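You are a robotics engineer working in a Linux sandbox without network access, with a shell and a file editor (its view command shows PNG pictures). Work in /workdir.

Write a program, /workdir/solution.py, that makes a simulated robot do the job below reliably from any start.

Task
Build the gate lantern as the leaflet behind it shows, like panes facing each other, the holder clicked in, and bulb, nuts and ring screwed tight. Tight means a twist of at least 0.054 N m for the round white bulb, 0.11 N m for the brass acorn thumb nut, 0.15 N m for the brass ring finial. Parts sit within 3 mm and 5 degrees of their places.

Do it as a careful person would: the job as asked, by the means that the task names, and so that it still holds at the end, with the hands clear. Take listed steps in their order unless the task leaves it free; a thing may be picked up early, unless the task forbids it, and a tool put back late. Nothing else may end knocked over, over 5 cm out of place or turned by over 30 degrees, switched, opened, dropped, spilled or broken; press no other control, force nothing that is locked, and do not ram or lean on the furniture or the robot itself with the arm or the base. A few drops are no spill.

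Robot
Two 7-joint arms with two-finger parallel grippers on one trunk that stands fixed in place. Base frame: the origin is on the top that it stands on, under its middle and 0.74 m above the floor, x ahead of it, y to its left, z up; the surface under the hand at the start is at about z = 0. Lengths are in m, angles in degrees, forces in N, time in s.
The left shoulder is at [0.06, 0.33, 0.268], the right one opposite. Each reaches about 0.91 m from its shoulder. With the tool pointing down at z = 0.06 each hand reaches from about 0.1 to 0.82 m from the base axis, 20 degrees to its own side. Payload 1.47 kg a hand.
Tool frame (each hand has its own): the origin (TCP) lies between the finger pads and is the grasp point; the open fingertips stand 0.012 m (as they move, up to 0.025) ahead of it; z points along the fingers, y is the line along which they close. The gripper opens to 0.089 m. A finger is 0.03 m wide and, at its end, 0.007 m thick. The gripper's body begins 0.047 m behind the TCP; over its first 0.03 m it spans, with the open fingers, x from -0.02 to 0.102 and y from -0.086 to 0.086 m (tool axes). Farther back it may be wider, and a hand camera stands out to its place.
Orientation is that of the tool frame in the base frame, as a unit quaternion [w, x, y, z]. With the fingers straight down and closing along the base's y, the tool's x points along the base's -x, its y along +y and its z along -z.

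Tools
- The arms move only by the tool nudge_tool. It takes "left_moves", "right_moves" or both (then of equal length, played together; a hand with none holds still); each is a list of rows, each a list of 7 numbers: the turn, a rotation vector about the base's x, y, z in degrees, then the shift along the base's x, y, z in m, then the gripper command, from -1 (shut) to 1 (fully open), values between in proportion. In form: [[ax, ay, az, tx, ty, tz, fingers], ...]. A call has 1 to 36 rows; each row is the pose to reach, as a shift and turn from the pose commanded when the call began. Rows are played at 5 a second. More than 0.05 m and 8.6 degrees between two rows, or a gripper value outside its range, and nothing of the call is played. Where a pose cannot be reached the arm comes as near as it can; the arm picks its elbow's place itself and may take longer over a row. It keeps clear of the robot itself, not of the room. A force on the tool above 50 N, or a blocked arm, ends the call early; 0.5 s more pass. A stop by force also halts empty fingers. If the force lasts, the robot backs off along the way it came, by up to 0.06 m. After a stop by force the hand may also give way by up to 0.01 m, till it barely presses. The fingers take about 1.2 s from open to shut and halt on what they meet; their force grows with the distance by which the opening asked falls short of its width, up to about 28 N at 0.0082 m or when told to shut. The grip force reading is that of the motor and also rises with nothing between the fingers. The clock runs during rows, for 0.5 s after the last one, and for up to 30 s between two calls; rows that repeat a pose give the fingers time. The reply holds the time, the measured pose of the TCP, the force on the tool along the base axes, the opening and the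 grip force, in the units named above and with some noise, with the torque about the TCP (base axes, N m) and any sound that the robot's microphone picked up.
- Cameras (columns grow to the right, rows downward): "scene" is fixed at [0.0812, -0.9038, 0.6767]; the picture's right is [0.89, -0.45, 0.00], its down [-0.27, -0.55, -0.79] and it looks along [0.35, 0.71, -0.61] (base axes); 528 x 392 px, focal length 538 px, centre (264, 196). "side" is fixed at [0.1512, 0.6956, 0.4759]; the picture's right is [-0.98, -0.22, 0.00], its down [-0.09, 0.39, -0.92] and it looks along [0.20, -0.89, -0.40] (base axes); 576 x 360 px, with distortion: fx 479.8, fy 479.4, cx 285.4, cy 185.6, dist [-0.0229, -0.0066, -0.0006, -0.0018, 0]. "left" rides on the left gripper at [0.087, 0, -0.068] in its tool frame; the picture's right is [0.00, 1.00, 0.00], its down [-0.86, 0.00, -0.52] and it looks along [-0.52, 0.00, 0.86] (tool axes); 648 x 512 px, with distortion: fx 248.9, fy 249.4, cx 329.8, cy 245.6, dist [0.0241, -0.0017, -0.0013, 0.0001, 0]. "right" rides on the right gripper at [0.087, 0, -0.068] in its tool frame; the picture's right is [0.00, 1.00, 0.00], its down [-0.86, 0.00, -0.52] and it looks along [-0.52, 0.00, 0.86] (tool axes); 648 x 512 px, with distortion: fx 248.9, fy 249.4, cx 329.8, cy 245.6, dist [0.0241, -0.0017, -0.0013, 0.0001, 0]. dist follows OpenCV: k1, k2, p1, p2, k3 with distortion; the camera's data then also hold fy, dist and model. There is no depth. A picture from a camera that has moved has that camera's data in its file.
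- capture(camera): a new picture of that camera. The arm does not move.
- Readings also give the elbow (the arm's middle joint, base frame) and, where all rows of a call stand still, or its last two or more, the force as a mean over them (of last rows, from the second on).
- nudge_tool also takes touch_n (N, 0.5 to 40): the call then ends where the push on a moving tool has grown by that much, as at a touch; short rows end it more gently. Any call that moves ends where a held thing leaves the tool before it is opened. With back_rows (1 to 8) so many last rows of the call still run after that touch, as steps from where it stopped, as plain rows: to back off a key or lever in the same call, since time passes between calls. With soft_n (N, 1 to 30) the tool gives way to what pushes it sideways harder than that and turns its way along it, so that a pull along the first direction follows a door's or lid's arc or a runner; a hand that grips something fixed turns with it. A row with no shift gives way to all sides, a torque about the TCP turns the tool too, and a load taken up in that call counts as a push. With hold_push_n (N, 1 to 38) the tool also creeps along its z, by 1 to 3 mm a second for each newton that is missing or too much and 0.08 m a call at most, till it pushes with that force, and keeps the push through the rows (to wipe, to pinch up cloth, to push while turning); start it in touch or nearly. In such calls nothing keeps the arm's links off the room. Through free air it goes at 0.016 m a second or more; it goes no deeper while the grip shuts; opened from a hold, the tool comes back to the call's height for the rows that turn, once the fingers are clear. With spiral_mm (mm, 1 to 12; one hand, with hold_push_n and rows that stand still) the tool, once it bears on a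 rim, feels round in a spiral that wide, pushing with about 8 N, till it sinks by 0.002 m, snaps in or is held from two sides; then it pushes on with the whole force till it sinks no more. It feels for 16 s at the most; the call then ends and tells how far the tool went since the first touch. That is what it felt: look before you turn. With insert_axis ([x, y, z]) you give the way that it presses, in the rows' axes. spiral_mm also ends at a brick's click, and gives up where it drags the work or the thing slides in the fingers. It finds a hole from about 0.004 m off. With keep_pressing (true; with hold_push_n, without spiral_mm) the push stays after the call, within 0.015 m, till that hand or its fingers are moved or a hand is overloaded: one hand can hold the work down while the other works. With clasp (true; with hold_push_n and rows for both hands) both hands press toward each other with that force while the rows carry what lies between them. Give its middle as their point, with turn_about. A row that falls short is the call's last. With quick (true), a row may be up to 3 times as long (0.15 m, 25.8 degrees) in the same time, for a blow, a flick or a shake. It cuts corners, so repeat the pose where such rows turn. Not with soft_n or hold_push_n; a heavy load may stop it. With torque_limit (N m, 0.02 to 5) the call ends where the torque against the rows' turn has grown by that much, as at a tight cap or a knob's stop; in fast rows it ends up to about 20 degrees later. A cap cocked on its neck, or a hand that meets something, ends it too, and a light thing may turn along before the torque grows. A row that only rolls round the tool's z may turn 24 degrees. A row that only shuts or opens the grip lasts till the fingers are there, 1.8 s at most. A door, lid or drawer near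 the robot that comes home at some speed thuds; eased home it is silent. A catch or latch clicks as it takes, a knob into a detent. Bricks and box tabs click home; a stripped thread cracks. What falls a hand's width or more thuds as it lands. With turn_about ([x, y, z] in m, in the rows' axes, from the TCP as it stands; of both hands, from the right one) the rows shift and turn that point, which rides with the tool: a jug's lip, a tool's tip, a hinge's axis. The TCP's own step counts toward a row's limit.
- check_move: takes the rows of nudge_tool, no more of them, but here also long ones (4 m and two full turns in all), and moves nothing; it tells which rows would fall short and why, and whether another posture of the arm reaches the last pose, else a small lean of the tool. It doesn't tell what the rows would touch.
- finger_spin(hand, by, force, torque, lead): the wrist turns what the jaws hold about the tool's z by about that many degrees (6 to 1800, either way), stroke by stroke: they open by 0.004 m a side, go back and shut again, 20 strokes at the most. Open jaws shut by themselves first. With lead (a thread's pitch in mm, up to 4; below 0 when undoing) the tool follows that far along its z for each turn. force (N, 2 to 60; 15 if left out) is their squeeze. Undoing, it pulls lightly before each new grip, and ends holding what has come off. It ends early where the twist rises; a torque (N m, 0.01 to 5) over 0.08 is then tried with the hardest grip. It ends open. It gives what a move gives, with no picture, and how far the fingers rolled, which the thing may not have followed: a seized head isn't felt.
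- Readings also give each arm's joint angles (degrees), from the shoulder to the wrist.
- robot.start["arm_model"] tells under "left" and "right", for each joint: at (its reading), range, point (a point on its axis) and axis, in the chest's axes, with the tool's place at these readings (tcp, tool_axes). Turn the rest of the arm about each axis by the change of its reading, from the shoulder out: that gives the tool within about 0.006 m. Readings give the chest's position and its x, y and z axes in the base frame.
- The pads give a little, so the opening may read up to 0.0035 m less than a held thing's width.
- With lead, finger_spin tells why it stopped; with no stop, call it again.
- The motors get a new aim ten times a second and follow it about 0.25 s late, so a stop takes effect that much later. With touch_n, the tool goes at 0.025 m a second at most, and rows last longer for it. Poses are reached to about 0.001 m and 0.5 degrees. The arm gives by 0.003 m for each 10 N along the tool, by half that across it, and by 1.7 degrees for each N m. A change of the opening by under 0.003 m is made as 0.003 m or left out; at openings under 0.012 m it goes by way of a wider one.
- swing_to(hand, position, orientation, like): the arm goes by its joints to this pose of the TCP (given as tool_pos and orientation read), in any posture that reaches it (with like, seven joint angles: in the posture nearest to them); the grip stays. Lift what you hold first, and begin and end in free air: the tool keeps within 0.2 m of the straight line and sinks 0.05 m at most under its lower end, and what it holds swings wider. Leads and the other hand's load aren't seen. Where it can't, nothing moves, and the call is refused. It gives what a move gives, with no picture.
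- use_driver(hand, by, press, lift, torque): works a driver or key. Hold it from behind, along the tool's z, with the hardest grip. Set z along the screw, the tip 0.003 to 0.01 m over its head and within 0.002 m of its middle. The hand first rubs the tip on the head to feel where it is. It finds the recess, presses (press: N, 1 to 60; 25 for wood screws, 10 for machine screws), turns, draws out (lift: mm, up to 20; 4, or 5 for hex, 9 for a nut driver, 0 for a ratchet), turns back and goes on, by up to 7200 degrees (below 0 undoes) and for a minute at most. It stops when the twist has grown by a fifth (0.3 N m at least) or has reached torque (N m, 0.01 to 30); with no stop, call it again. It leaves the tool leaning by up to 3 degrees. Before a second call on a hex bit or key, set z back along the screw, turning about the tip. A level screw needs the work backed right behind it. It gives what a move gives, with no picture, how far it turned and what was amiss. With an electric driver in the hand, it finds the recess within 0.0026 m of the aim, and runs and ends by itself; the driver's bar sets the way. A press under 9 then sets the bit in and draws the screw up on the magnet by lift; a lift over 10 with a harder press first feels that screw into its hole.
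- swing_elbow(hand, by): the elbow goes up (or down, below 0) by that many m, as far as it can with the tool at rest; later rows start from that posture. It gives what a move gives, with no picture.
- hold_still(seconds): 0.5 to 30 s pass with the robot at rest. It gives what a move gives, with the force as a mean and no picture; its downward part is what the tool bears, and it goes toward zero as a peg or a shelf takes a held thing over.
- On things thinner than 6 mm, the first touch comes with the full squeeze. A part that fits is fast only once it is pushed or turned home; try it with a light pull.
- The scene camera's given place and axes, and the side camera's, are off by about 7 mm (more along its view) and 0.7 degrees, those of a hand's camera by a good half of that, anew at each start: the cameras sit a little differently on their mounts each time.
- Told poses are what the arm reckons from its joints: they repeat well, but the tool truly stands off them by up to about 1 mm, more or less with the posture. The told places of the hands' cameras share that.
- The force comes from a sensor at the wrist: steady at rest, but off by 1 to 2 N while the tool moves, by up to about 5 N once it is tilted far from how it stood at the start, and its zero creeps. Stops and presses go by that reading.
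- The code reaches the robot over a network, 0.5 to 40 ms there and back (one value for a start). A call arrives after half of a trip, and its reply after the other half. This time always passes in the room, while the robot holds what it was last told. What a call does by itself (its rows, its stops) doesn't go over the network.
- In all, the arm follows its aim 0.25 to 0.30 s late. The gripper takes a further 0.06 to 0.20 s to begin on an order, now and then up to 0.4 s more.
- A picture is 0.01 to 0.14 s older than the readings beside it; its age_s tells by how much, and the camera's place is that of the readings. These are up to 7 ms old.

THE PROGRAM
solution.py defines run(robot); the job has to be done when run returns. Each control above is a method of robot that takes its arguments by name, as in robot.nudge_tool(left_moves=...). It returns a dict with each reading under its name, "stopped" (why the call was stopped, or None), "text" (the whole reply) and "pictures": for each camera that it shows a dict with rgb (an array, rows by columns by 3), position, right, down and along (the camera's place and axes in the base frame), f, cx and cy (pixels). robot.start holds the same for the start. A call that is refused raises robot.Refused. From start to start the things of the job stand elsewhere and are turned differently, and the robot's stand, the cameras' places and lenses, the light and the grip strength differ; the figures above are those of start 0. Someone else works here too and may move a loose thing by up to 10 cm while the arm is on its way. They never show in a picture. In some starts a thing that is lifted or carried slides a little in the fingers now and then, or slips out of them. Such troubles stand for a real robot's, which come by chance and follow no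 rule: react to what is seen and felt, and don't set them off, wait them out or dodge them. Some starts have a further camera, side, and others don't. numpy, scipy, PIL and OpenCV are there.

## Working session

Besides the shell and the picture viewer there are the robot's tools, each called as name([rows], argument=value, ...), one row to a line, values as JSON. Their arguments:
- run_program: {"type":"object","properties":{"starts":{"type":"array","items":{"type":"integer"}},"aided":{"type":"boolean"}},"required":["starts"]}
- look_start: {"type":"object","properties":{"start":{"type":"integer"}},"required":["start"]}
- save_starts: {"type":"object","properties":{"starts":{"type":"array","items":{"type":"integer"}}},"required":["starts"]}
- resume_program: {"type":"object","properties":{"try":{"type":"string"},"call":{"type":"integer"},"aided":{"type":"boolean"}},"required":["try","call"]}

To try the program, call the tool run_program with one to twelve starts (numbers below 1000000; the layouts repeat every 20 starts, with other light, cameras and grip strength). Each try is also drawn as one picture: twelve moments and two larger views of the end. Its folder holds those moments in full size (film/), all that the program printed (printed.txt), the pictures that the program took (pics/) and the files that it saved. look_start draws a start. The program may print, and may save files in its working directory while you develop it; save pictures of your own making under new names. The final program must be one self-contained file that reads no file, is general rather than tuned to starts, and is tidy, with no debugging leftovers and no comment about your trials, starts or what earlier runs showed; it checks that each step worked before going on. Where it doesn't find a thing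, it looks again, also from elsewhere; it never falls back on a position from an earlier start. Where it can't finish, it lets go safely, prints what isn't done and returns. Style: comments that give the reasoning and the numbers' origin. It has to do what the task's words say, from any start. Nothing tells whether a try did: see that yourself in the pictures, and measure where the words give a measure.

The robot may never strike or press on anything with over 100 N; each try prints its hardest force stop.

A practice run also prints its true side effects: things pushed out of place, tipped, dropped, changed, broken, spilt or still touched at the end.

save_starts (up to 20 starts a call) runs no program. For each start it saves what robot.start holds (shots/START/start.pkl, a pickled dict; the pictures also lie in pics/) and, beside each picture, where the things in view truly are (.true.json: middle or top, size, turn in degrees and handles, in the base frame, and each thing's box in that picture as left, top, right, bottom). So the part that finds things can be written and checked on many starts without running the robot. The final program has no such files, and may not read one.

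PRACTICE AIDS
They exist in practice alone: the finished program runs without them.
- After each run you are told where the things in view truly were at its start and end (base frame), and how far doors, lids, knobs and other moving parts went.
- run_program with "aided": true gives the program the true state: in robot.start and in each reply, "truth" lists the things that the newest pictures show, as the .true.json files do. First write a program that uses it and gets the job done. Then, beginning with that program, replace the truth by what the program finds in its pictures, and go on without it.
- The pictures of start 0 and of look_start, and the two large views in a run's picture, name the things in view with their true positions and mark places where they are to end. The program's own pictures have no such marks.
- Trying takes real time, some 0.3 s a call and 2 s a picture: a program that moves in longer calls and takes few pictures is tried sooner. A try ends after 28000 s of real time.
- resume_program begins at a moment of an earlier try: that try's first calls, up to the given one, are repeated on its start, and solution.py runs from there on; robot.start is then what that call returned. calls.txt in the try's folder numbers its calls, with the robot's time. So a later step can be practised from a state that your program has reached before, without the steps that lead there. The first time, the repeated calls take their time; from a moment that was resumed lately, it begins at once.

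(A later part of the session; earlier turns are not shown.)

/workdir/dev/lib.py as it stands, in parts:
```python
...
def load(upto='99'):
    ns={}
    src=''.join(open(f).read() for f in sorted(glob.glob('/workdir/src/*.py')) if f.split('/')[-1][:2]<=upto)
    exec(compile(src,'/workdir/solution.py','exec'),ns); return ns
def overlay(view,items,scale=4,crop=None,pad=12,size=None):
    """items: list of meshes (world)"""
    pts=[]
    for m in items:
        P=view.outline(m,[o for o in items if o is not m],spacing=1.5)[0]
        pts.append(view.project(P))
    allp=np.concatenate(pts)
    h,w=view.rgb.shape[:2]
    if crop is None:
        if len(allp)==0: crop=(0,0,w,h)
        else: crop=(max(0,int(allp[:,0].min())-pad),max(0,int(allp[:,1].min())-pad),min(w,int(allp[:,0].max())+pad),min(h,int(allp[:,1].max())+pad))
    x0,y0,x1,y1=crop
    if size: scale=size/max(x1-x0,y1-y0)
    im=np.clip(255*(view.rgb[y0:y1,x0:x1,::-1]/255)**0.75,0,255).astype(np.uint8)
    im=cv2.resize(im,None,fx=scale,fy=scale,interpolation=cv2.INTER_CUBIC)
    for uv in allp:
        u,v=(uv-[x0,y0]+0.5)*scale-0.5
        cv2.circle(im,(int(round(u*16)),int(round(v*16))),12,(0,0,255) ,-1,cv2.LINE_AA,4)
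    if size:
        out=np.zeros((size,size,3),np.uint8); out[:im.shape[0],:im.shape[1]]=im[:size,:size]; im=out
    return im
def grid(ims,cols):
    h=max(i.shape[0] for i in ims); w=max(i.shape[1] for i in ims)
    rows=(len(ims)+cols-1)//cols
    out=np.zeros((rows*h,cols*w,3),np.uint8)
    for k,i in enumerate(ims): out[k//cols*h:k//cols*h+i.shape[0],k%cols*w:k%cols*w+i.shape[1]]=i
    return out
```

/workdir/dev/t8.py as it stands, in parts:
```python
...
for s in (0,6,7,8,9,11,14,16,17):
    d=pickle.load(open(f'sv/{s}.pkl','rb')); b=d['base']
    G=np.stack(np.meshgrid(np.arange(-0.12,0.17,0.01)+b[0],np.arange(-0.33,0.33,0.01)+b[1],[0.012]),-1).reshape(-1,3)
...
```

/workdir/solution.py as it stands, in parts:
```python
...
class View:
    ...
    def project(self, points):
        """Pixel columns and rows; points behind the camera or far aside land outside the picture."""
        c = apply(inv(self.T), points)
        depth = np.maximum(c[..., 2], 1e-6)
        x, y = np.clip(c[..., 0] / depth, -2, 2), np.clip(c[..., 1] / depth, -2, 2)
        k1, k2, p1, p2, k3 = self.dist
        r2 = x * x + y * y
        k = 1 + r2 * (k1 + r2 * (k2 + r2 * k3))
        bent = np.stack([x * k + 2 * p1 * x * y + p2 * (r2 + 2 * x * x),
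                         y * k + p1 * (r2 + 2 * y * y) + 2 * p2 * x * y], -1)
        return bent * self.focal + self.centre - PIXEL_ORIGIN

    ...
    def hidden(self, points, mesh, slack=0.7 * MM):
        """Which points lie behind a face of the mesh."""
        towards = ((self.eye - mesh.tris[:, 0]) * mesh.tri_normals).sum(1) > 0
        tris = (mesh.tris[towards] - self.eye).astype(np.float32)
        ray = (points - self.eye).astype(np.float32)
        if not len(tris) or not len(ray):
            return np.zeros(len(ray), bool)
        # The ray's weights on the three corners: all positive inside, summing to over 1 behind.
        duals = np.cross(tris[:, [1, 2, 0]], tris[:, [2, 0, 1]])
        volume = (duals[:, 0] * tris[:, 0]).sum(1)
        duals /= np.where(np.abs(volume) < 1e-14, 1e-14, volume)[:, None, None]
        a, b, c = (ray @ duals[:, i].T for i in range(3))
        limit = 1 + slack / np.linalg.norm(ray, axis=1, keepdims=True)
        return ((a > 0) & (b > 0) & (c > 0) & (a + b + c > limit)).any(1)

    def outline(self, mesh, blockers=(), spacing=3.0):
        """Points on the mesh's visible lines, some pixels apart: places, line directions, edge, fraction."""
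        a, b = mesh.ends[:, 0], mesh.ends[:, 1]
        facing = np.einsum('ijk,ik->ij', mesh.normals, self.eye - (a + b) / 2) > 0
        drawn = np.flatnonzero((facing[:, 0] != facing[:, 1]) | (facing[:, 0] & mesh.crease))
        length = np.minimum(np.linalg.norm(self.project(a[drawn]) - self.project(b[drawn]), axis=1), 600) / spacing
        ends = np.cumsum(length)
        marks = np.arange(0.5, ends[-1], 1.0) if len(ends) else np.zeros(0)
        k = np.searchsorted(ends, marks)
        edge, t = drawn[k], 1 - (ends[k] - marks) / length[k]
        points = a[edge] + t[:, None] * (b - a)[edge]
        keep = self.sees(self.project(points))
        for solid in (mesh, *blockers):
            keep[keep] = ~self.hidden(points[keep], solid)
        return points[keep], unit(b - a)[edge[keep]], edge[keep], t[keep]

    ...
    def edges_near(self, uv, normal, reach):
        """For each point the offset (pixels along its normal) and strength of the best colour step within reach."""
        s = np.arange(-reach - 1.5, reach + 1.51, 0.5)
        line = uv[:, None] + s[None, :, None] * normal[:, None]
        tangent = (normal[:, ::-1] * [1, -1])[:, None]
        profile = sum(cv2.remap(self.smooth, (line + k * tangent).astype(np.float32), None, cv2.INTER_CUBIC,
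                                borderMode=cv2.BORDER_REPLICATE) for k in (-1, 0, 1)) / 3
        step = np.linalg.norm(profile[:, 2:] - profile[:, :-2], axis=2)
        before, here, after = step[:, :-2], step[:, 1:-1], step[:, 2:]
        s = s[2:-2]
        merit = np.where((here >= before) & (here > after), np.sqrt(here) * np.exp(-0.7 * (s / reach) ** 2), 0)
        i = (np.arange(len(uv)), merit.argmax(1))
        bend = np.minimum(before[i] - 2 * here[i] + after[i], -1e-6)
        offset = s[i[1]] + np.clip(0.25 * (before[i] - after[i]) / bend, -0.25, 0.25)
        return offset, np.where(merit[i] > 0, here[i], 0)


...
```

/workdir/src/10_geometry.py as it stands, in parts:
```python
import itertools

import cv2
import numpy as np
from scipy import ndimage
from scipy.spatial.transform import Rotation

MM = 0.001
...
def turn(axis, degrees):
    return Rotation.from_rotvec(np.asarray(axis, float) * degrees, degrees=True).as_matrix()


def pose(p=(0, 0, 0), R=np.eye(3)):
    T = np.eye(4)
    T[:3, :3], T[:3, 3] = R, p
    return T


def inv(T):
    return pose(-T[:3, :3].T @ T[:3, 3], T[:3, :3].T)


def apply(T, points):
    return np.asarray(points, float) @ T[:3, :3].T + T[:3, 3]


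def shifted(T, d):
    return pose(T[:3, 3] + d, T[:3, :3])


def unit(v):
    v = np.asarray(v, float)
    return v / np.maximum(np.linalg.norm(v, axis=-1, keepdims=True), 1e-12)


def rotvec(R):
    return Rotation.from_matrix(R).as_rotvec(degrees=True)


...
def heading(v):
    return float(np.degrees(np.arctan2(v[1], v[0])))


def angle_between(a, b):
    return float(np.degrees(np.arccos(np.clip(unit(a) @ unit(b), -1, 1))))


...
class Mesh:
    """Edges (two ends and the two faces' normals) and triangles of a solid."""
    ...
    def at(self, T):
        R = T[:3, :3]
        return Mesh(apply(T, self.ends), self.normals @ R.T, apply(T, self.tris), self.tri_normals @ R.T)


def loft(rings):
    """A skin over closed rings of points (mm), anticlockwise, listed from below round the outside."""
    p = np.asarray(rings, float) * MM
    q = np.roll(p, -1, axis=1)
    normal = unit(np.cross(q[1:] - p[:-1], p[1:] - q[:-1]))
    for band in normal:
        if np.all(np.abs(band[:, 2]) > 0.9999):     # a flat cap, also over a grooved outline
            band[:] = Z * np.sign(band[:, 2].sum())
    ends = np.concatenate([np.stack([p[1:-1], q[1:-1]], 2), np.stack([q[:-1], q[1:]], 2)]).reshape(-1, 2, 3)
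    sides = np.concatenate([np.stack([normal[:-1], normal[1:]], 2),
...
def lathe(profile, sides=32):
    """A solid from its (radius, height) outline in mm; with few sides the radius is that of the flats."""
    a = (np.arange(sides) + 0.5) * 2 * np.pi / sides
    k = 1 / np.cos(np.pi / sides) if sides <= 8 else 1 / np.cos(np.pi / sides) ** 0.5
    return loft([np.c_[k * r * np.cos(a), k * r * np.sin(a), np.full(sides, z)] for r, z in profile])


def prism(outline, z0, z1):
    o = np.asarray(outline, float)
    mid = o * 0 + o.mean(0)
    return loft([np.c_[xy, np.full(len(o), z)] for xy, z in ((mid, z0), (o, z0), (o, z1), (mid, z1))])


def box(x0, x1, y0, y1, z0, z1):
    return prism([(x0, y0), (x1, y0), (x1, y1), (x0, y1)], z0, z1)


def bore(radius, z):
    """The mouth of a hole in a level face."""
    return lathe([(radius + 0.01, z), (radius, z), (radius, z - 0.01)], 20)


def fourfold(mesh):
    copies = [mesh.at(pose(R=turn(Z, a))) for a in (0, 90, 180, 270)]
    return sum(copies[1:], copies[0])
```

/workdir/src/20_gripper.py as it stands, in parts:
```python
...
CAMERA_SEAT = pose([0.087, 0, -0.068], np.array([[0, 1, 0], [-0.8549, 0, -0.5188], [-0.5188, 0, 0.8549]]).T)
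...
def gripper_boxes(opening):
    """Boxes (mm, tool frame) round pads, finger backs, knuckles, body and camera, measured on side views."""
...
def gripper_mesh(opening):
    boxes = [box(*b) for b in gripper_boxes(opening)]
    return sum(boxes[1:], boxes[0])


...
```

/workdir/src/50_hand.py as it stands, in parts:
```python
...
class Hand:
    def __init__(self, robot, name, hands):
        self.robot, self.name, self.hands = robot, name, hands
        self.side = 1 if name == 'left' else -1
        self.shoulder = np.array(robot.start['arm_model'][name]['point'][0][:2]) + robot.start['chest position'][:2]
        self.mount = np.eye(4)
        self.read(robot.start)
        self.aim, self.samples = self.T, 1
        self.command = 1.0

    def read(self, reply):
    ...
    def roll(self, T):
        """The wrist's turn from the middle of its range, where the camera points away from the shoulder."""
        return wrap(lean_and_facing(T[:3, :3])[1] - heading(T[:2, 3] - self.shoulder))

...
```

View /workdir/v/a.png

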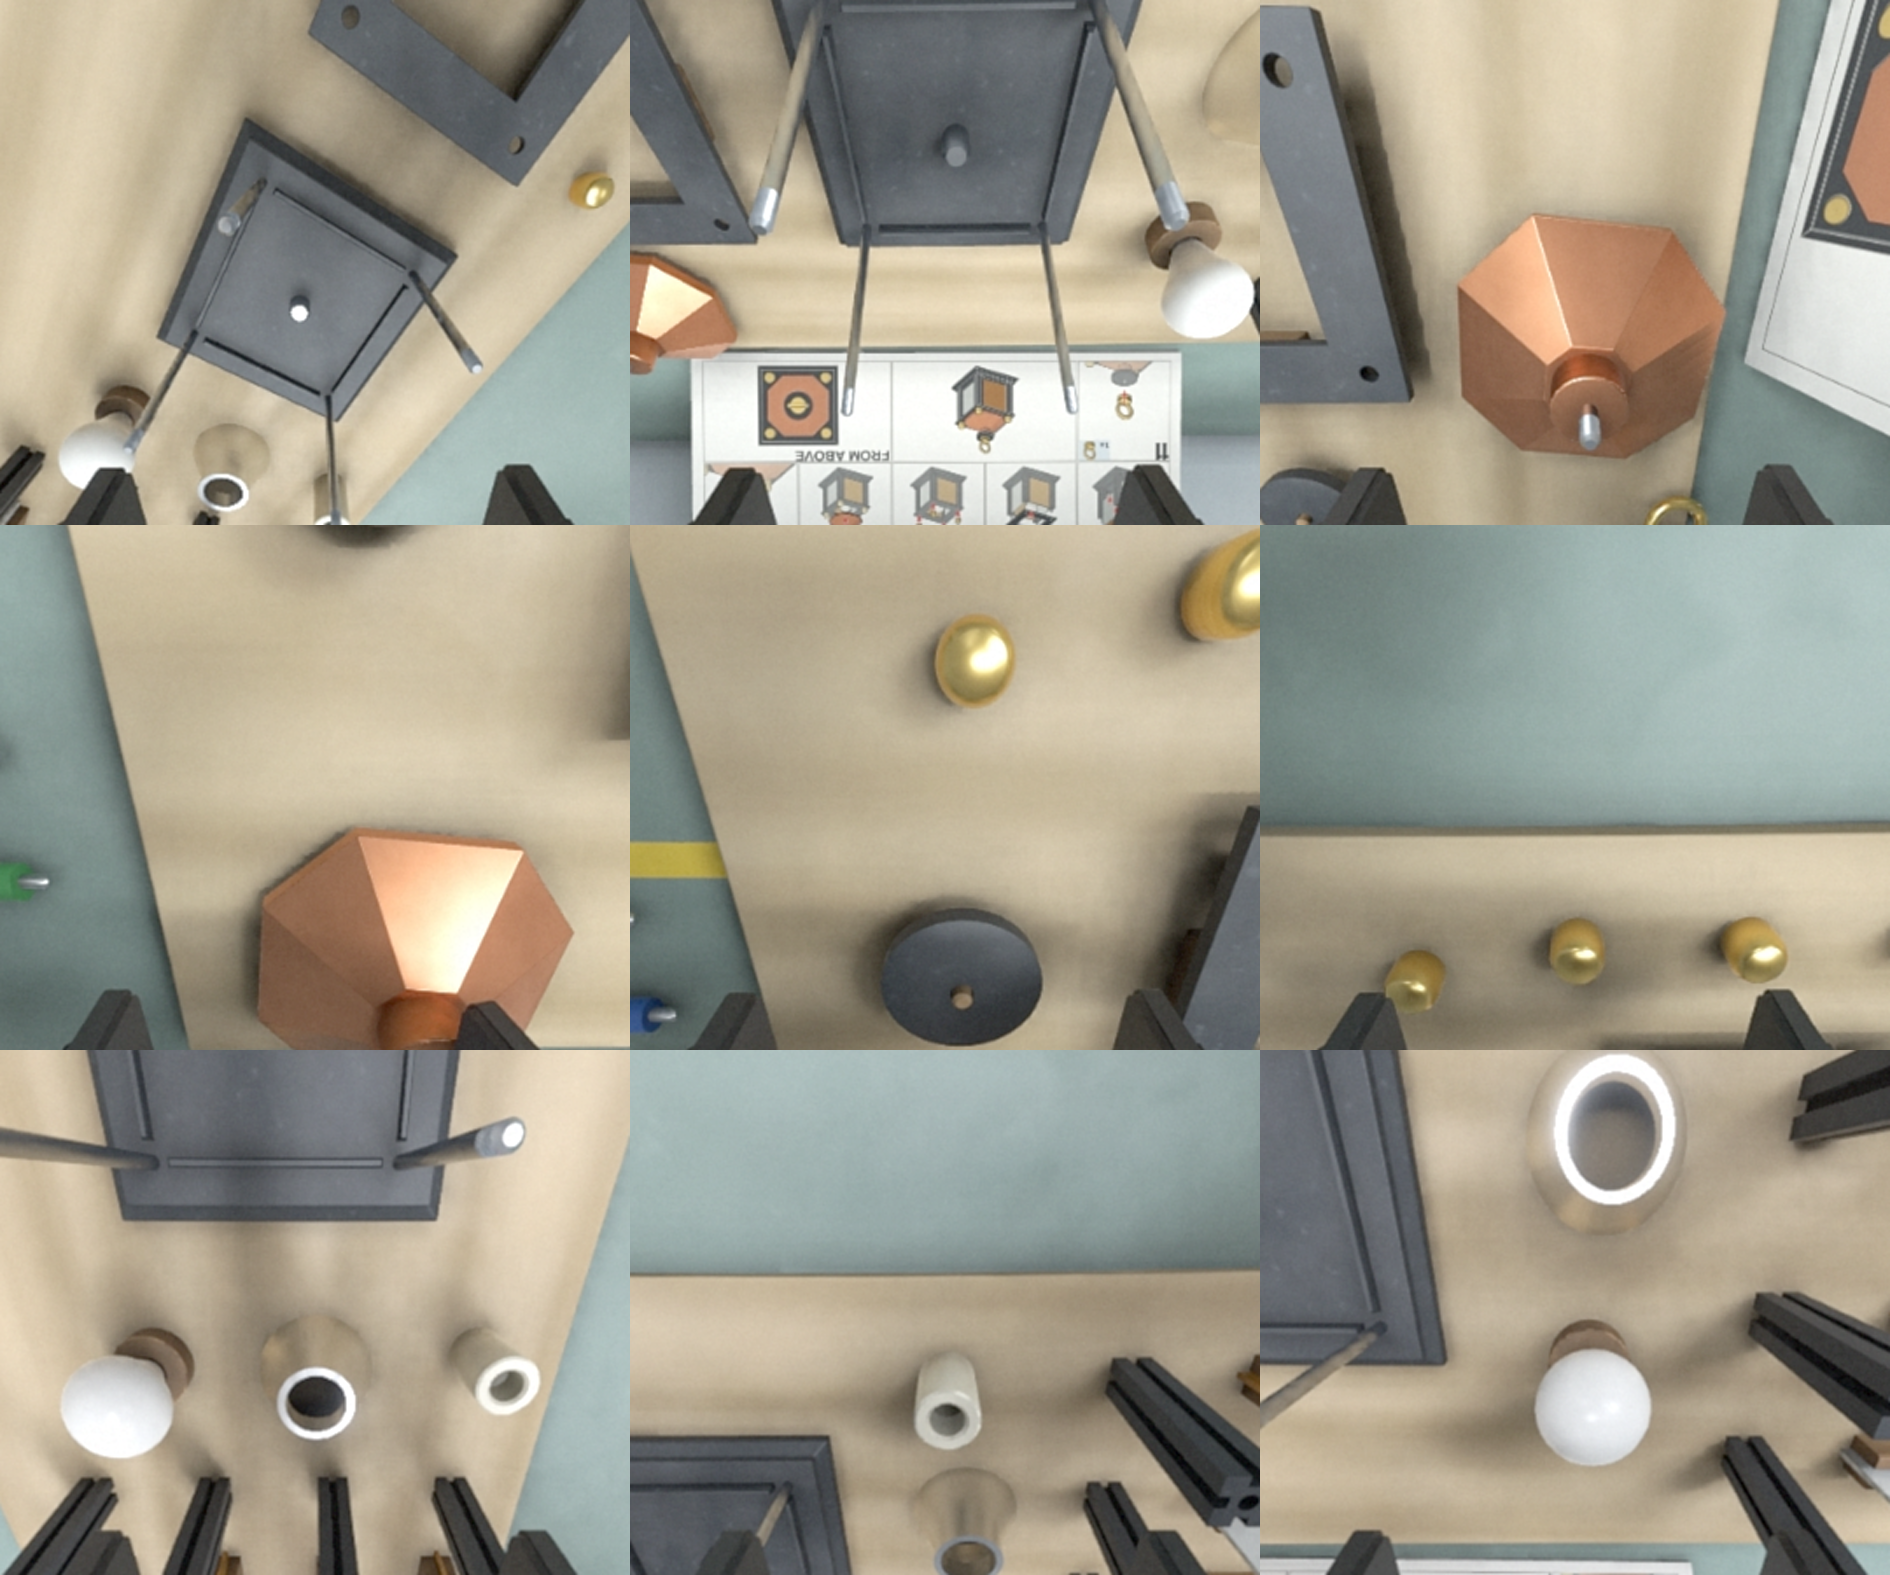

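```bash
cd /workdir && cat > src/35_parts.py <<'E'


# ---------------------------------------------------------------- the kit
# Sizes in mm, from outlines fitted to close pictures. A part's origin is the middle of its foot, z its way up.

BOARD = 12 * MM         # the parts lie on a board this thick, on the top that the robot stands on
ROD = 46                # the four rods stand this far from the middle along both axes
DECK = 18               # the base's upper face
ROD_TOP = 128


def circle(radius, z, n=12):
    a = np.arange(n) * 2 * np.pi / n
    return np.c_[radius * np.cos(a), radius * np.sin(a), np.full(n, z)]


def square(half, z):
    return np.array([turn(Z, a) @ (half, s * half, z) for a in (0, 90, 180, 270) for s in (-1, -0.5, 0, 0.5)])


def arc(r, z, radius, degrees):
    return [(r + radius * np.cos(a), z + radius * np.sin(a)) for a in np.radians(degrees)]


class Kind:
    """A sort of thing. spots are points on or in it that show its colour; period is the turn about z after which
    it looks the same (0 if round); rests are the ways it can lie: (tilt about its y, height of its support)."""

    def __init__(self, name, mesh, colour, spots, period=0, rests=((0, 0),)):
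        self.name, self.mesh, self.colour, self.period, self.rests = name, mesh, colour, period, rests
        self.spots = np.concatenate(spots) * MM
        self.skin = mesh.skin()
        self.height = self.skin[:, 2].max()
        self.middle = Z * self.height / 2
        self.radius = np.linalg.norm(self.skin[:, :2], axis=1).max()

    def resting(self, tilt, support, yaw=0.0, xy=(0, 0)):
        R = turn(Z, yaw) @ turn(Y, tilt)
        return pose([*(xy - (R @ self.middle)[:2]), BOARD + support * MM - (self.skin @ R[2]).min()], R)


def post_outline():
    side = np.array([(9, -9), (9, -2.1), (5.6, -2.1), (5.6, 2.1), (9, 2.1)])
    return np.concatenate([side @ turn(Z, a)[:2, :2].T for a in (0, 90, 180, 270)])


CORNER = pose([ROD * MM, ROD * MM, 0])
LOOP = pose([0, 0, 28 * MM], turn(X, 90))       # the finial's loop stands in its x-z plane

BASE = Kind('base', lathe([(0, 0), (65.5, 0), (65.5, 9), (59.5, 9), (59.5, DECK), (0, DECK)], 4)
            + fourfold(lathe([(2.4, DECK), (2.4, ROD_TOP - 1), (1.7, ROD_TOP), (0, ROD_TOP)], 12).at(CORNER))
            + lathe([(4.3, DECK), (4.3, 31), (3.5, 32), (0, 32)], 16),
            'black', [square(57, 18), square(28, 18), square(14, 18)], 90)
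HOLDER = Kind('lamp holder', lathe([(0, 14), (4.5, 14), (4.5, 0), (13, 0), (13, 44.5), (7, 44.5), (7, 28), (0, 28)]),
              'white', [circle(10, 44), circle(9, 30, 6), circle(9, 15, 6), circle(9, 2, 6)], rests=((0, 0), (90, 0)))
REFLECTOR = Kind('reflector', lathe([(13.5, 30), (27.3, 0), (29.3, 0), (17, 30), (17, 40), (13.5, 40), (13.5, 30)]),
                 'grey', [circle(15.2, 40, 20)])
BULB = Kind('bulb', lathe([(0, 0), (3, 0), (6.5, 3), (6.5, 15), (8.5, 20.4), (12.9, 32.4)]
                          + arc(0, 53.5, 20.5, range(-30, 91, 15))),
            'white', [circle(16, 54), circle(8, 38, 6), circle(8, 68, 6)], rests=((0, 0), (73, 0)))
STAND = Kind('bulb stand', lathe([(7.5, 0), (17.8, 0), (17.8, 15), (7.5, 15), (7.5, 0)]), 'brown', [circle(13, 15)])
POST = Kind('post', prism(post_outline(), 0, 95) + bore(2.8, 95),
            'black', [circle(7, z, 4) for z in (15, 40, 65, 90)], 90)
PANE_SPOTS = [[(x, 0, z) for x in range(-36, 37, 9) for z in (45, 70, 87)]]
AMBER = Kind('amber pane', box(-39.5, 39.5, -1.5, 1.5, 0, 88), 'amber', PANE_SPOTS, 180)
OPAL = Kind('opal pane', AMBER.mesh, 'white', PANE_SPOTS, 180)
FRAME = Kind('top frame', lathe([(34, 3), (34, 0), (59, 0), (59, 6), (34, 6), (34, 3)], 4)
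             + fourfold(bore(3.55, 6).at(CORNER)),
             'black', [square(56, 6), square(37, 6)], 90, rests=((0, 16), (0, 0)))
NUT = Kind('nut', lathe([(0, 0), (8.4, 0), (8.4, 10.5), (7.3, 13.7), (4.3, 16.1), (0, 17)], 24),
           'brass', [circle(6, 3, 6), circle(6, 11, 6)])
ROOF = Kind('roof', lathe([(0, 6), (50, 6), (50, 10), (13, 37), (0, 37)], 8) + lathe([(13, 37), (13, 51), (0, 51)], 24)
            + lathe([(2.45, 51), (2.45, 68), (1.8, 69), (0, 69)], 12),
            'copper', [circle(46, 10, 16), circle(28, 25), circle(9, 45, 6)], 45)
DISC = Kind('rain disc', lathe([(3, 5), (3, 0), (24, 0), (24, 7), (3, 10), (3, 5)]),
            'black', [circle(21, 7, 16), circle(11, 7, 8)], rests=((0, 10), (0, 0)))
RING = Kind('ring finial', lathe([(0, 6), (2.8, 6), (2.8, 0), (13, 0), (13, 11), (0, 11)], 24)
            + lathe(arc(15, 0, 2.8, range(0, 391, 30)), 28).at(LOOP),
            'brass', [circle(10, 5, 8), apply(LOOP, circle(15, 0, 14) * MM) / MM], 180,
            rests=((0, 0), (105, 0), (105, -12), (130, -12), (150, -12)))


class Thing:
    def __init__(self, kind, T, merit=1.0):
        self.kind, self.T, self.merit = kind, T, merit

    @property
    def mesh(self):
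        return self.kind.mesh.at(self.T)

    @property
    def skin(self):
        return apply(self.T, self.kind.skin)

    @property
    def middle(self):
        return apply(self.T, self.kind.middle)

    @property
    def upright(self):
        return angle_between(self.T[:3, 2], Z) < 12
E
python - <<'E'
import re
p='/workdir/src/10_geometry.py'; s=open(p).read()
s=s.replace('''        return Mesh(apply(T, self.ends), self.normals @ R.T, apply(T, self.tris), self.tri_normals @ R.T)
''','''        return Mesh(apply(T, self.ends), self.normals @ R.T, apply(T, self.tris), self.tri_normals @ R.T)

    def skin(self, spacing=2.5 * MM):
        """Points all over the faces, one in each cube of that size."""
        clouds = []
        for tri in self.tris:
            n = int(np.linalg.norm(tri - tri[[1, 2, 0]], axis=1).max() / spacing) + 1
            u, v = np.triu_indices(n + 1)
            clouds.append(np.c_[u, v - u, n - v] / n @ tri)
        points = np.concatenate([self.tris.reshape(-1, 3)] + clouds)
        return points[np.unique((points / spacing).round(), axis=0, return_index=True)[1]]
''')
open(p,'w').write(s)
E
cat > src/30_vision.py <<'E'


# ---------------------------------------------------------------- pictures

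def ramp(value, start, end):
    return np.clip((value - start) / (end - start), 0, 1)


def sample(image, uv):
    """Values of an image at pixel positions of any shape; zero outside."""
    flat = np.asarray(uv, np.float32).reshape(-1, 2)
    padded = np.resize(flat, (len(flat) // 1024 + 1, 1024, 2))      # OpenCV takes no long single row
    values = cv2.remap(image, padded, None, cv2.INTER_LINEAR).reshape(-1, *image.shape[2:])
    return values[:len(flat)].reshape(*np.shape(uv)[:-1], *image.shape[2:])


class View:
    """A hand camera's picture, with the camera's pose: the told one times the error of its mount."""

    def __init__(self, picture, mount, opening):
        axes = np.array([picture['right'], picture['down'], picture['along']], float).T
        self.told = pose(picture['position'], Rotation.from_matrix(axes).as_matrix())
        self.T = self.told @ mount
        self.tool = self.told @ inv(CAMERA_SEAT)
        self.focal = np.array([picture['f'], picture.get('fy', picture['f'])], float)
        self.centre = np.array([picture['cx'], picture['cy']], float) - 0.5     # told from the first pixel's corner
        self.dist = np.asarray(picture.get('dist', np.zeros(5)), float)
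        self.smooth = cv2.GaussianBlur(np.asarray(picture['rgb'], np.float32), (0, 0), 0.6)
        self.opening = opening
        self.free = self.beside_gripper(margin=2 if mount.trace() < 4 else 9)
        self.wood = None

    @property
    def eye(self):
        return self.T[:3, 3]

    def beside_gripper(self, margin):
        """The pixels that the own fingers and the gripper's body (the lowest sixth) leave free."""
        covered = np.zeros(self.smooth.shape[:2], np.uint8)
        for b in gripper_boxes(self.opening)[:8]:
            corners = np.array(list(itertools.product(b[:2], b[2:4], b[4:]))) * MM
            cv2.fillConvexPoly(covered, cv2.convexHull(self.project(apply(self.tool, corners)).round().astype(int)), 1)
        covered[len(covered) * 5 // 6:] = 1
        return cv2.dilate(covered, np.ones((2 * margin + 1,) * 2)) == 0

    def project(self, points):
        """Pixel columns and rows; points behind the camera or far aside land outside the picture."""
        c = apply(inv(self.T), points)
        depth = np.maximum(c[..., 2], 1e-6)
        x, y = np.clip(c[..., 0] / depth, -2, 2), np.clip(c[..., 1] / depth, -2, 2)
        k1, k2, p1, p2, k3 = self.dist
        r2 = x * x + y * y
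        k = 1 + r2 * (k1 + r2 * (k2 + r2 * k3))
        bent = np.stack([x * k + 2 * p1 * x * y + p2 * (r2 + 2 * x * x),
                         y * k + p1 * (r2 + 2 * y * y) + 2 * p2 * x * y], -1)
        return bent * self.focal + self.centre

    def inside(self, uv):
        return np.all((uv > 3) & (uv < np.array(self.free.shape[::-1]) - 4), axis=-1)

    def sees(self, points):
        uv = self.project(points)
        return self.inside(uv) & (sample(self.free.view(np.uint8), uv) > 0)

    def hidden(self, points, mesh, slack=0.7 * MM):
        """Which points lie behind a face of the mesh."""
        towards = ((self.eye - mesh.tris[:, 0]) * mesh.tri_normals).sum(1) > 0
        tris = (mesh.tris[towards] - self.eye).astype(np.float32)
        ray = (points - self.eye).astype(np.float32)
        if not len(tris) or not len(ray):
            return np.zeros(len(ray), bool)
        # The ray's weights on the three corners: all positive inside, summing to over 1 behind.
        duals = np.cross(tris[:, [1, 2, 0]], tris[:, [2, 0, 1]])
        volume = (duals[:, 0] * tris[:, 0]).sum(1)
        duals /= np.where(np.abs(volume) < 1e-14, 1e-14, volume)[:, None, None]
        a, b, c = (ray @ duals[:, i].T for i in range(3))
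        limit = 1 + slack / np.linalg.norm(ray, axis=1, keepdims=True)
        return ((a > 0) & (b > 0) & (c > 0) & (a + b + c > limit)).any(1)

    def outline(self, mesh, blockers=(), held=False, spacing=2.5):
        """Points on the mesh's visible lines, some pixels apart, and the lines' directions.
        A held thing may lie in front of the fingers, so there these count as one more blocker."""
        a, b = mesh.ends[:, 0], mesh.ends[:, 1]
        facing = np.einsum('ijk,ik->ij', mesh.normals, self.eye - (a + b) / 2) > 0
        drawn = np.flatnonzero((facing[:, 0] != facing[:, 1]) | (facing[:, 0] & mesh.crease))
        length = np.minimum(np.linalg.norm(self.project(a[drawn]) - self.project(b[drawn]), axis=1), 600) / spacing
        ends = np.cumsum(length)
        marks = np.arange(0.5, ends[-1], 1.0) if len(ends) else np.zeros(0)
        k = np.searchsorted(ends, marks)
        edge, t = drawn[k], 1 - (ends[k] - marks) / length[k]
        points = a[edge] + t[:, None] * (b - a)[edge]
        keep = self.inside(self.project(points)) if held else self.sees(points)
        for solid in (mesh, *blockers, *([gripper_mesh(self.opening).at(self.tool)] if held else [])):
            keep[keep] = ~self.hidden(points[keep], solid)
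        return points[keep], unit(b - a)[edge[keep]]

    def across(self, points, directions):
        """Pixels of the points, their lines' normals in the picture, and the pixels gained per metre of shift."""
        uv = self.project(points)
        normal = unit(self.project(points + 1e-4 * directions) - uv)[:, ::-1] * [1, -1]
        return uv, normal, np.stack([(self.project(points + 1e-4 * e) - uv) / 1e-4 for e in (X, Y, Z)], 1)

    def edges_near(self, uv, normal, reach):
        """For each point the offset (pixels along its normal) and strength of the best colour step within reach."""
        s = np.arange(-reach - 1.5, reach + 1.51, 0.5)
        line = uv[:, None] + s[None, :, None] * normal[:, None]
        tangent = (normal[:, ::-1] * [1, -1])[:, None]
        profile = sum(cv2.remap(self.smooth, (line + k * tangent).astype(np.float32), None, cv2.INTER_CUBIC,
                                borderMode=cv2.BORDER_REPLICATE) for k in (-1, 0, 1)) / 3
        step = np.linalg.norm(profile[:, 2:] - profile[:, :-2], axis=2)
        before, here, after = step[:, :-2], step[:, 1:-1], step[:, 2:]
        s = s[2:-2]
        merit = np.where((here >= before) & (here > after), np.sqrt(here) * np.exp(-0.7 * (s / reach) ** 2), 0)
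        i = (np.arange(len(uv)), merit.argmax(1))
        bend = np.minimum(before[i] - 2 * here[i] + after[i], -1e-6)
        offset = s[i[1]] + np.clip(0.25 * (before[i] - after[i]) / bend, -0.25, 0.25)
        return offset, np.where(merit[i] > 0, here[i], 0)

    @cached_property
    def grain(self):
        """The way that lines run at each pixel, as the cosine and sine of twice their normal's angle; short
        where the contrast is low. Clutter averages out to nothing in it."""
        gx, gy = (cv2.Sobel(self.smooth, cv2.CV_32F, *d) / 8 for d in ((1, 0), (0, 1)))
        xx, yy, xy = (cv2.GaussianBlur(product.sum(2), (0, 0), 0.8) for product in (gx * gx, gy * gy, gx * gy))
        return np.dstack([xx - yy, 2 * xy]) / (xx + yy + 7.0 ** 2)[..., None]

    def agreement(self, uv, normal):
        twice = np.stack([normal[:, 0] ** 2 - normal[:, 1] ** 2, 2 * normal[:, 0] * normal[:, 1]], 1)
        return (sample(self.grain, uv) * twice).sum(-1)

    def colour(self, name):
        """How well each pixel fits a material. The tints are logarithms of ratios to the board's wood, which
        takes out the light and the camera's cast; the limits lie between the materials' measured clusters."""
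        red, light, blue = np.moveaxis(np.log(self.smooth / self.wood + 0.03), 2, 0)
        red, blue = red - light, blue - light
        grey = ramp(blue, 0.05, 0.13) * ramp(red + blue, -0.05, 0.02)
        return {'grey': lambda: grey * ramp(light, -0.4, -0.1),
                'white': lambda: grey * ramp(light, -0.1, 0.25),
                'black': lambda: np.maximum(grey * ramp(light, 0, -0.3), ramp(light, -0.8, -1.2) * ramp(red, 0.1, 0)),
                'copper': lambda: ramp(red, 0.12, 0.25) * ramp(blue + 1.3 * red, -0.05, 0.1),
                'brown': lambda: ramp(red, 0.03, 0.09) * ramp(red, 0.3, 0.2) * ramp(blue, -0.3, -0.2),
                'amber': lambda: ramp(blue, -0.1, -0.3) * ramp(blue + 1.3 * red, 0.05, -0.1) * ramp(red, 0, 0.1),
                'brass': lambda: ramp(blue, -0.06, -0.25) * ramp(blue + 1.3 * red, 0, -0.15),
                'wood': lambda: ramp(np.hypot(red, blue), 0.12, 0.06),
                'table': lambda: ramp(red, -0.12, -0.2) * ramp(red + blue, 0.02, -0.04)}[name]().astype(np.float32)


# ---------------------------------------------------------------- fitting a shape to pictures

def moved(T, step, pivot):
    """T after a step (mm and degrees, along the pivot's axes) about the pivot."""
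    return pivot @ pose(step[:3] * MM, turn(step[3:], 1)) @ inv(pivot) @ T


def fit(mesh, T, views, pivot, spread, blockers=(), held_in=None, reaches=(4, 3, 2, 1.5, 1.5)):
    """The pose near T at which the mesh's lines lie on the pictures' edges.
    spread tells how far off T may be, in mm and degrees along the pivot's axes."""
    total, prior = np.zeros(6), np.asarray(spread, float) ** -2
    for reach in reaches:
        A, b = np.diag(prior), -prior * total
        for view in views:
            points, directions = view.outline(mesh.at(T), blockers, view is held_in)
            if len(points) < 5:
                continue
            uv, normal, rate = view.across(points, directions)
            offset, strength = view.edges_near(uv, normal, reach)
            rate = np.einsum('nij,nj->ni', rate, normal) @ pivot[:3, :3]
            J = np.c_[rate * MM, np.radians(np.cross(apply(inv(pivot), points), rate))]
            # Faint and far-off edges count for little; neighbouring points share their errors, hence 0.6 pixels.
            weight = (ramp(strength, 3, 28) / (1 + (4 * offset / reach) ** 2) / 0.6) ** 2
            A += J.T @ (J * weight[:, None])
            b += J.T @ (weight * offset)
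        step = np.linalg.solve(A, b)
        T, total = moved(T, step, pivot), total + step
    return T


def likeness(mesh, T, views, shifts=np.zeros((1, 3)), blockers=(), held_in=None):
    """How well the mesh's lines run along the pictures' own, from 0 (clutter) to 1, for each shift of T."""
    total, count = np.zeros(len(shifts)), 0
    for view in views:
        points, directions = view.outline(mesh.at(T), blockers, view is held_in)
        if len(points):
            uv, normal, rate = view.across(points, directions)
            total += view.agreement(uv + np.einsum('si,nij->snj', shifts, rate), normal).sum(1)
            count += len(points)
    return total / max(count, 25)


def patch(half, step):
    """Level shifts on a square grid."""
    s = np.arange(-half, half + step / 2, step)
    return np.array([(x, y, 0) for x in s for y in s]) * MM
E
cat > src/40_finding.py <<'E'


# ---------------------------------------------------------------- finding things

def best_views(views, thing, n=5):
    """The nearest views that show most of the thing."""
    points = thing.skin[::25]
    showing = [view for view in views if view.sees(points).mean() > 0.6]
    return sorted(showing, key=lambda view: np.linalg.norm(view.eye - thing.middle))[:n]


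def refine(thing, views, search=4, blockers=()):
    """Slide the thing over its support to where it looks best, then fit its pose."""
    kind, shifts = thing.kind, patch(search, 1)
    T = shifted(thing.T, shifts[likeness(kind.mesh, thing.T, views, shifts, blockers).argmax()])
    # What stands is level and at its support's height; what lies may lean on an edge.
    if thing.upright:
        spread = (4, 4, 0.05, 0.01, 0.01, 6 if kind.period else 0.01)
    else:
        spread = (4, 4, 3, 10, 10, 10) if kind is RING else (4, 4, 0.3, 0.3, 0.3, 10)
    reaches = (4, 3, 2, 1.5) if thing.upright else (5, 4, 3, 3, 2, 2, 1.5)
    T = fit(kind.mesh, T, views, pose(apply(T, kind.middle)), spread, blockers, reaches=reaches)
    return Thing(kind, T, likeness(kind.mesh, T, views, blockers=blockers)[0])


class Survey:
    """Views of the work top, and for each place and height the share of them in which it has a given colour."""
    CELL = 2 * MM

    def __init__(self, views, corner=(0.1, -0.65), size=(0.55, 1.15)):
        self.views, self.corner = views, np.array(corner)
        self.grid = np.stack(np.meshgrid(*(np.arange(0, s, self.CELL) for s in size), indexing='ij'), -1) + corner
        self.layers, self.colours, self.votes = {}, {}, {}

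    def layer(self, z):
        """Where each view shows the grid at this height, and its say there: near views count most."""
        if z not in self.layers:
            coarse = np.dstack([self.grid[::4, ::4], np.full(self.grid[::4, ::4].shape[:2], z * MM)])
            self.layers[z] = [np.dstack([view.project(coarse), np.exp(-(np.linalg.norm(coarse - view.eye, axis=2)
                                                                        / 0.25) ** 2)]).astype(np.float32)
                              for view in self.views]
        spread_out = np.array([[4, 0, 0], [0, 4, 0]], float)
        return [cv2.warpAffine(layer, spread_out, self.grid.shape[1::-1]) for layer in self.layers[z]]

    def vote(self, colour, z):
        z = 3 * round(z / MM / 3)
        if colour not in self.colours:
            self.colours[colour] = [np.dstack([view.colour(colour) * view.free, view.free]) for view in self.views]
        if (colour, z) not in self.votes:
            both = sum(cv2.remap(image, layer[..., :2], None, cv2.INTER_LINEAR) * layer[..., 2:]
                       for image, layer in zip(self.colours[colour], self.layer(z)))
            self.votes[colour, z] = both[..., 0] / (both[..., 1] + 0.03)
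        return self.votes[colour, z]

    def footprint(self, things):
        taken = np.zeros(self.grid.shape[:2], np.uint8)
        for thing in things:
            cells = ((thing.skin[:, 1::-1] - self.corner[::-1]) / self.CELL).round().astype(np.int32)
            cv2.fillConvexPoly(taken, cv2.convexHull(cells), 1)
        return taken > 0

    def guesses(self, kind, barred, n):
        """For each way of resting, the places and turns at which most of the kind's spots have its colour."""
        for tilt, support in kind.rests:
            period = 360 if tilt else kind.period
            yaws = np.arange(0, period, min(np.degrees(6 * MM / kind.radius), 15)) if period else [0]
            scores = []
            for yaw in yaws:
                score = np.zeros(barred.shape, np.float32)
                for spot in apply(kind.resting(tilt, support, yaw), kind.spots):
                    score += np.roll(self.vote(kind.colour, spot[2]) * ~barred,
                                     -(spot[:2] / self.CELL).round().astype(int), (0, 1))
                scores.append(score / len(kind.spots))
            best, which = np.max(scores, 0) * ~barred, np.argmax(scores, 0)
            peaks = np.argwhere((best == ndimage.maximum_filter(best, 9)) & (best > max(0.15, 0.5 * best.max())))
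            for cell in sorted(map(tuple, peaks), key=lambda c: -best[c])[:n]:
                yield Thing(kind, kind.resting(tilt, support, yaws[which[cell]], self.grid[cell]), best[cell])

    def find(self, kind, others=(), count=1, barred=False):
        """The best matches by colour and outline that overlap neither each other nor the other things."""
        barred = self.footprint(others) | barred
        matches = []
        for guess in self.guesses(kind, barred, count + 2):
            views = best_views(self.views, guess)
            if views:
                matches.append(refine(guess, views, search=6))
                matches[-1].tint = guess.merit
        found = []
        for match in sorted(matches, key=lambda m: -m.merit * np.sqrt(m.tint)):
            if all(np.linalg.norm((match.middle - f.middle)[:2]) > 15 * MM for f in found):
                found.append(match)
        self.matches = matches
        return found[:count]


def wood_colour(views):
    """The commonest colour of the work area in front of the robot, which the board covers."""
    area = patch(120, 8) * [1, 2, 1] + [0.35, -0.05, BOARD]
    return np.median(np.concatenate([sample(view.smooth, view.project(area[view.sees(area)])) for view in views]), 0)


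def calibrate(views, base):
    """The camera mount's error, from views of the base with the wrist turned different ways: only the true
    mount puts the base in one and the same place, level and on the board, in all of them."""
    marks = np.array([(x, y, z) for x in (-ROD, ROD) for y in (-ROD, ROD) for z in (DECK, ROD_TOP)]) * MM
    seen = []
    for view in views:
        T = fit(BASE.mesh, refine(base, [view], search=10).T, [view], pose(base.middle), (5, 5, 5, 1, 1, 1),
                reaches=(6, 4, 3, 2, 1.5, 1.5))
        seen.append(apply(inv(view.T) @ T, marks))

    def misfit(x):
        mount = moved(np.eye(4), x[:6], np.eye(4))
        places = apply(moved(base.T, np.array([x[6], x[7], 0, 0, 0, x[8]]), base.T), marks)
        errors = [apply(view.told @ mount, points) - places for view, points in zip(views, seen)]
        return np.r_[np.ravel(errors) / MM, x[:3] / 5, x[3:6] / 0.5]      # mounts are off by some 4 mm and 0.4 degrees

    x = least_squares(misfit, np.zeros(9), loss='soft_l1').x
    return moved(np.eye(4), x[:6], np.eye(4)), np.abs(misfit(x)[:-6]).mean()
E
python - <<'E'
p='/workdir/src/10_geometry.py'; s=open(p).read()
s=s.replace("import itertools\n","import itertools\nfrom functools import cached_property\n").replace("from scipy.spatial.transform","from scipy.optimize import least_squares\nfrom scipy.spatial.transform")
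open(p,'w').write(s)
p='/workdir/dev/lib.py'; s=open(p).read()
s=s.replace("view.rgb.shape","view.smooth.shape").replace("view.rgb[","view.smooth[")
open(p,'w').write(s)
E
cd dev && cat > f1.py <<'E'
from lib import *
import sys,time
globals().update(load('40'))
def prep(s,verbose=True):
    d=pickle.load(open(f'sv/{s}.pkl','rb')); S=d['shots']
    def mk(mounts):
        V=[View(sh['pic'],mounts[sh['hand']],sh['w']) for sh in S]
        for h in mounts:
            w=wood_colour([v for v,sh in zip(V,S) if sh['hand']==h])
            for v,sh in zip(V,S):
                if sh['hand']==h: v.wood=w
        return V
    mounts=dict(left=np.eye(4),right=np.eye(4)); V=mk(mounts); t=time.time()
    base=Survey([v for v,sh in zip(V,S) if sh['tag']=='survey']).find(BASE)[0]
    if verbose: print(s,'base',base.T[:3,3].round(4),round(heading(base.T[:3,0]),1),round(base.merit,2),round(time.time()-t,1))
    for h in mounts:
        mounts[h],e=calibrate([v for v,sh in zip(V,S) if sh['hand']==h and sh['tag']=='cal'],base)
        if verbose: print('  ',h,(mounts[h][:3,3]*1000).round(2),rotvec(mounts[h][:3,:3]).round(2),round(e,2))
    V=mk(mounts); base=refine(base,best_views(V,base,8))
    return d,V,base
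if __name__=='__main__':
  for s in map(int,sys.argv[1:]):
    d,V,base=prep(s); print('  base',(base.T[:3,3]-d['base']).round(4)*1000,round(base.merit,2))
    sv=Survey(V); things=[base]
    for kind,n in ((FRAME,1),(ROOF,1),(POST,4),(DISC,1),(AMBER,2),(BULB,1),(OPAL,2),(HOLDER,1),(REFLECTOR,1),(STAND,1),(RING,1),(NUT,4)):
        t=time.time(); f=sv.find(kind,[x for x in things if not (kind is STAND and x.kind is BULB)],n); things+=f
        out=[]
        for x in f:
            e=min(np.linalg.norm(np.array(tr['centre'])-x.middle) for tr in d['truth'])
            out.append(f"{x.middle.round(3).tolist() if e>0.003 else round(e*1000,1)} t{angle_between(x.T[:3,2],Z):.0f} m{x.merit:.2f} c{x.tint:.2f}")
        rest=[m for m in sv.matches if all(np.linalg.norm(m.middle-x.middle)>0.015 for x in f)]
        print('  ',kind.name,out,'next',[f'{m.merit:.2f}/{m.tint:.2f}' for m in sorted(rest,key=lambda m:-m.merit*m.tint**.5)[:2]],round(time.time()-t,1))
    pickle.dump([(x.kind.name,x.T) for x in things],open(f'sv/{s}_found.pkl','wb'))
E
python f1.py 0 6
```

```text
0 base [ 0.3519 -0.1521  0.012 ] 3.4 0.52 0.6
   left [1.4  0.84 2.67] [ 0.25 -0.26 -0.17] 0.44
   right [ 0.17  2.95 -0.08] [-0.18  0.03  0.01] 0.3
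  base [ 0.8  0.  12. ] 0.55
   top frame ['1.4 t0 m0.65 c0.94'] next ['0.40/0.84', '0.07/0.45'] 0.7
   roof ['[0.476, -0.364, 0.041] t0 m0.52 c0.89'] next ['0.10/0.46'] 0.4
   post ['[0.398, 0.056, 0.06] t0 m0.47 c0.94', '[0.259, 0.051, 0.059] t0 m0.45 c0.95', '[0.329, 0.058, 0.06] t0 m0.44 c0.96', '[0.462, 0.052, 0.06] t0 m0.36 c0.97'] next ['0.12/0.52', '-0.02/0.51'] 0.6
   rain disc ['3.0 t0 m0.72 c0.91'] next ['0.41/0.50', '0.37/0.49'] 0.2
   amber pane ['1.3 t0 m0.59 c0.79', '[0.258, 0.139, 0.056] t0 m0.35 c0.76'] next [] 0.4
   bulb ['[0.592, -0.088, 0.049] t0 m0.20 c0.95'] next ['0.15/0.98', '0.13/0.98'] 1.2
   opal pane ['[0.571, -0.062, 0.056] t0 m0.12 c0.95', '[0.574, -0.188, 0.056] t0 m0.10 c0.97'] next ['0.08/0.94'] 0.3
   lamp holder ['[0.563, -0.22, 0.034] t0 m0.16 c0.97'] next ['0.13/0.98', '0.07/0.97'] 0.4
   reflector ['[0.582, -0.166, 0.032] t0 m0.13 c0.97'] next ['0.10/0.96', '0.09/0.96'] 0.2
   bulb stand ['[0.414, -0.024, 0.02] t0 m0.48 c0.48'] next ['0.22/0.37', '0.06/0.34'] 0.2
   ring finial ['[0.396, 0.152, 0.035] t0 m0.27 c0.62'] next ['0.20/0.70', '0.18/0.70'] 2.1
   nut ['1.8 t0 m0.70 c0.86', '[0.259, -0.443, 0.021] t0 m0.70 c0.83', '1.6 t0 m0.70 c0.84', '[0.248, -0.39, 0.02] t0 m0.66 c0.86'] next ['0.28/0.78', '0.20/0.89'] 0.1
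6 base [ 0.3551 -0.0988  0.012 ] 0.1 0.57 0.7
   left [ 0.09 -2.52  5.33] [-0.16  0.29  0.15] 0.17
   right [2.08 2.41 8.98] [ 0.06 -0.01 -0.04] 0.16
  base [ 0.4  1.  12. ] 0.72
   top frame ['1.1 t0 m0.75 c0.97'] next ['0.42/0.85', '0.09/0.46'] 0.7
   roof ['[0.47, -0.271, 0.041] t0 m0.45 c0.93'] next [] 0.3
   post ['1.4 t0 m0.54 c0.94', '[0.331, 0.106, 0.06] t0 m0.47 c0.93', '2.7 t0 m0.45 c0.94', '[0.468, 0.105, 0.059] t0 m0.34 c0.95'] next ['0.04/0.54', '-0.01/0.49'] 0.6
   rain disc ['0.7 t0 m0.75 c0.92'] next ['0.39/0.49', '0.39/0.47'] 0.2
   amber pane ['1.4 t0 m0.70 c0.81', '1.8 t0 m0.69 c0.66'] next [] 0.4
   bulb ['[0.551, -0.153, 0.049] t0 m0.24 c0.98'] next ['0.18/0.98', '0.11/0.97'] 1.1
   opal pane ['[0.58, -0.134, 0.056] t0 m0.15 c0.97', '[0.574, -0.116, 0.056] t0 m0.07 c0.97'] next ['0.03/0.97'] 0.3
   lamp holder ['[0.554, -0.007, 0.025] t90 m0.25 c0.97'] next ['0.16/0.98', '0.10/0.97'] 0.4
   reflector ['[0.594, -0.004, 0.032] t0 m0.06 c0.96'] next ['0.06/0.97', '0.05/0.96'] 0.2
   bulb stand ['[0.415, 0.026, 0.02] t0 m0.71 c0.85'] next [] 0.1
   ring finial ['[0.417, -0.474, 0.018] t111 m0.35 c0.73'] next ['0.26/0.67', '0.24/0.77'] 1.9
   nut ['0.6 t0 m0.74 c0.92', '[0.246, -0.339, 0.021] t0 m0.72 c0.91', '0.5 t0 m0.73 c0.84', '[0.246, -0.394, 0.02] t0 m0.70 c0.85'] next ['0.25/0.89', '0.28/0.69'] 0.1
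```

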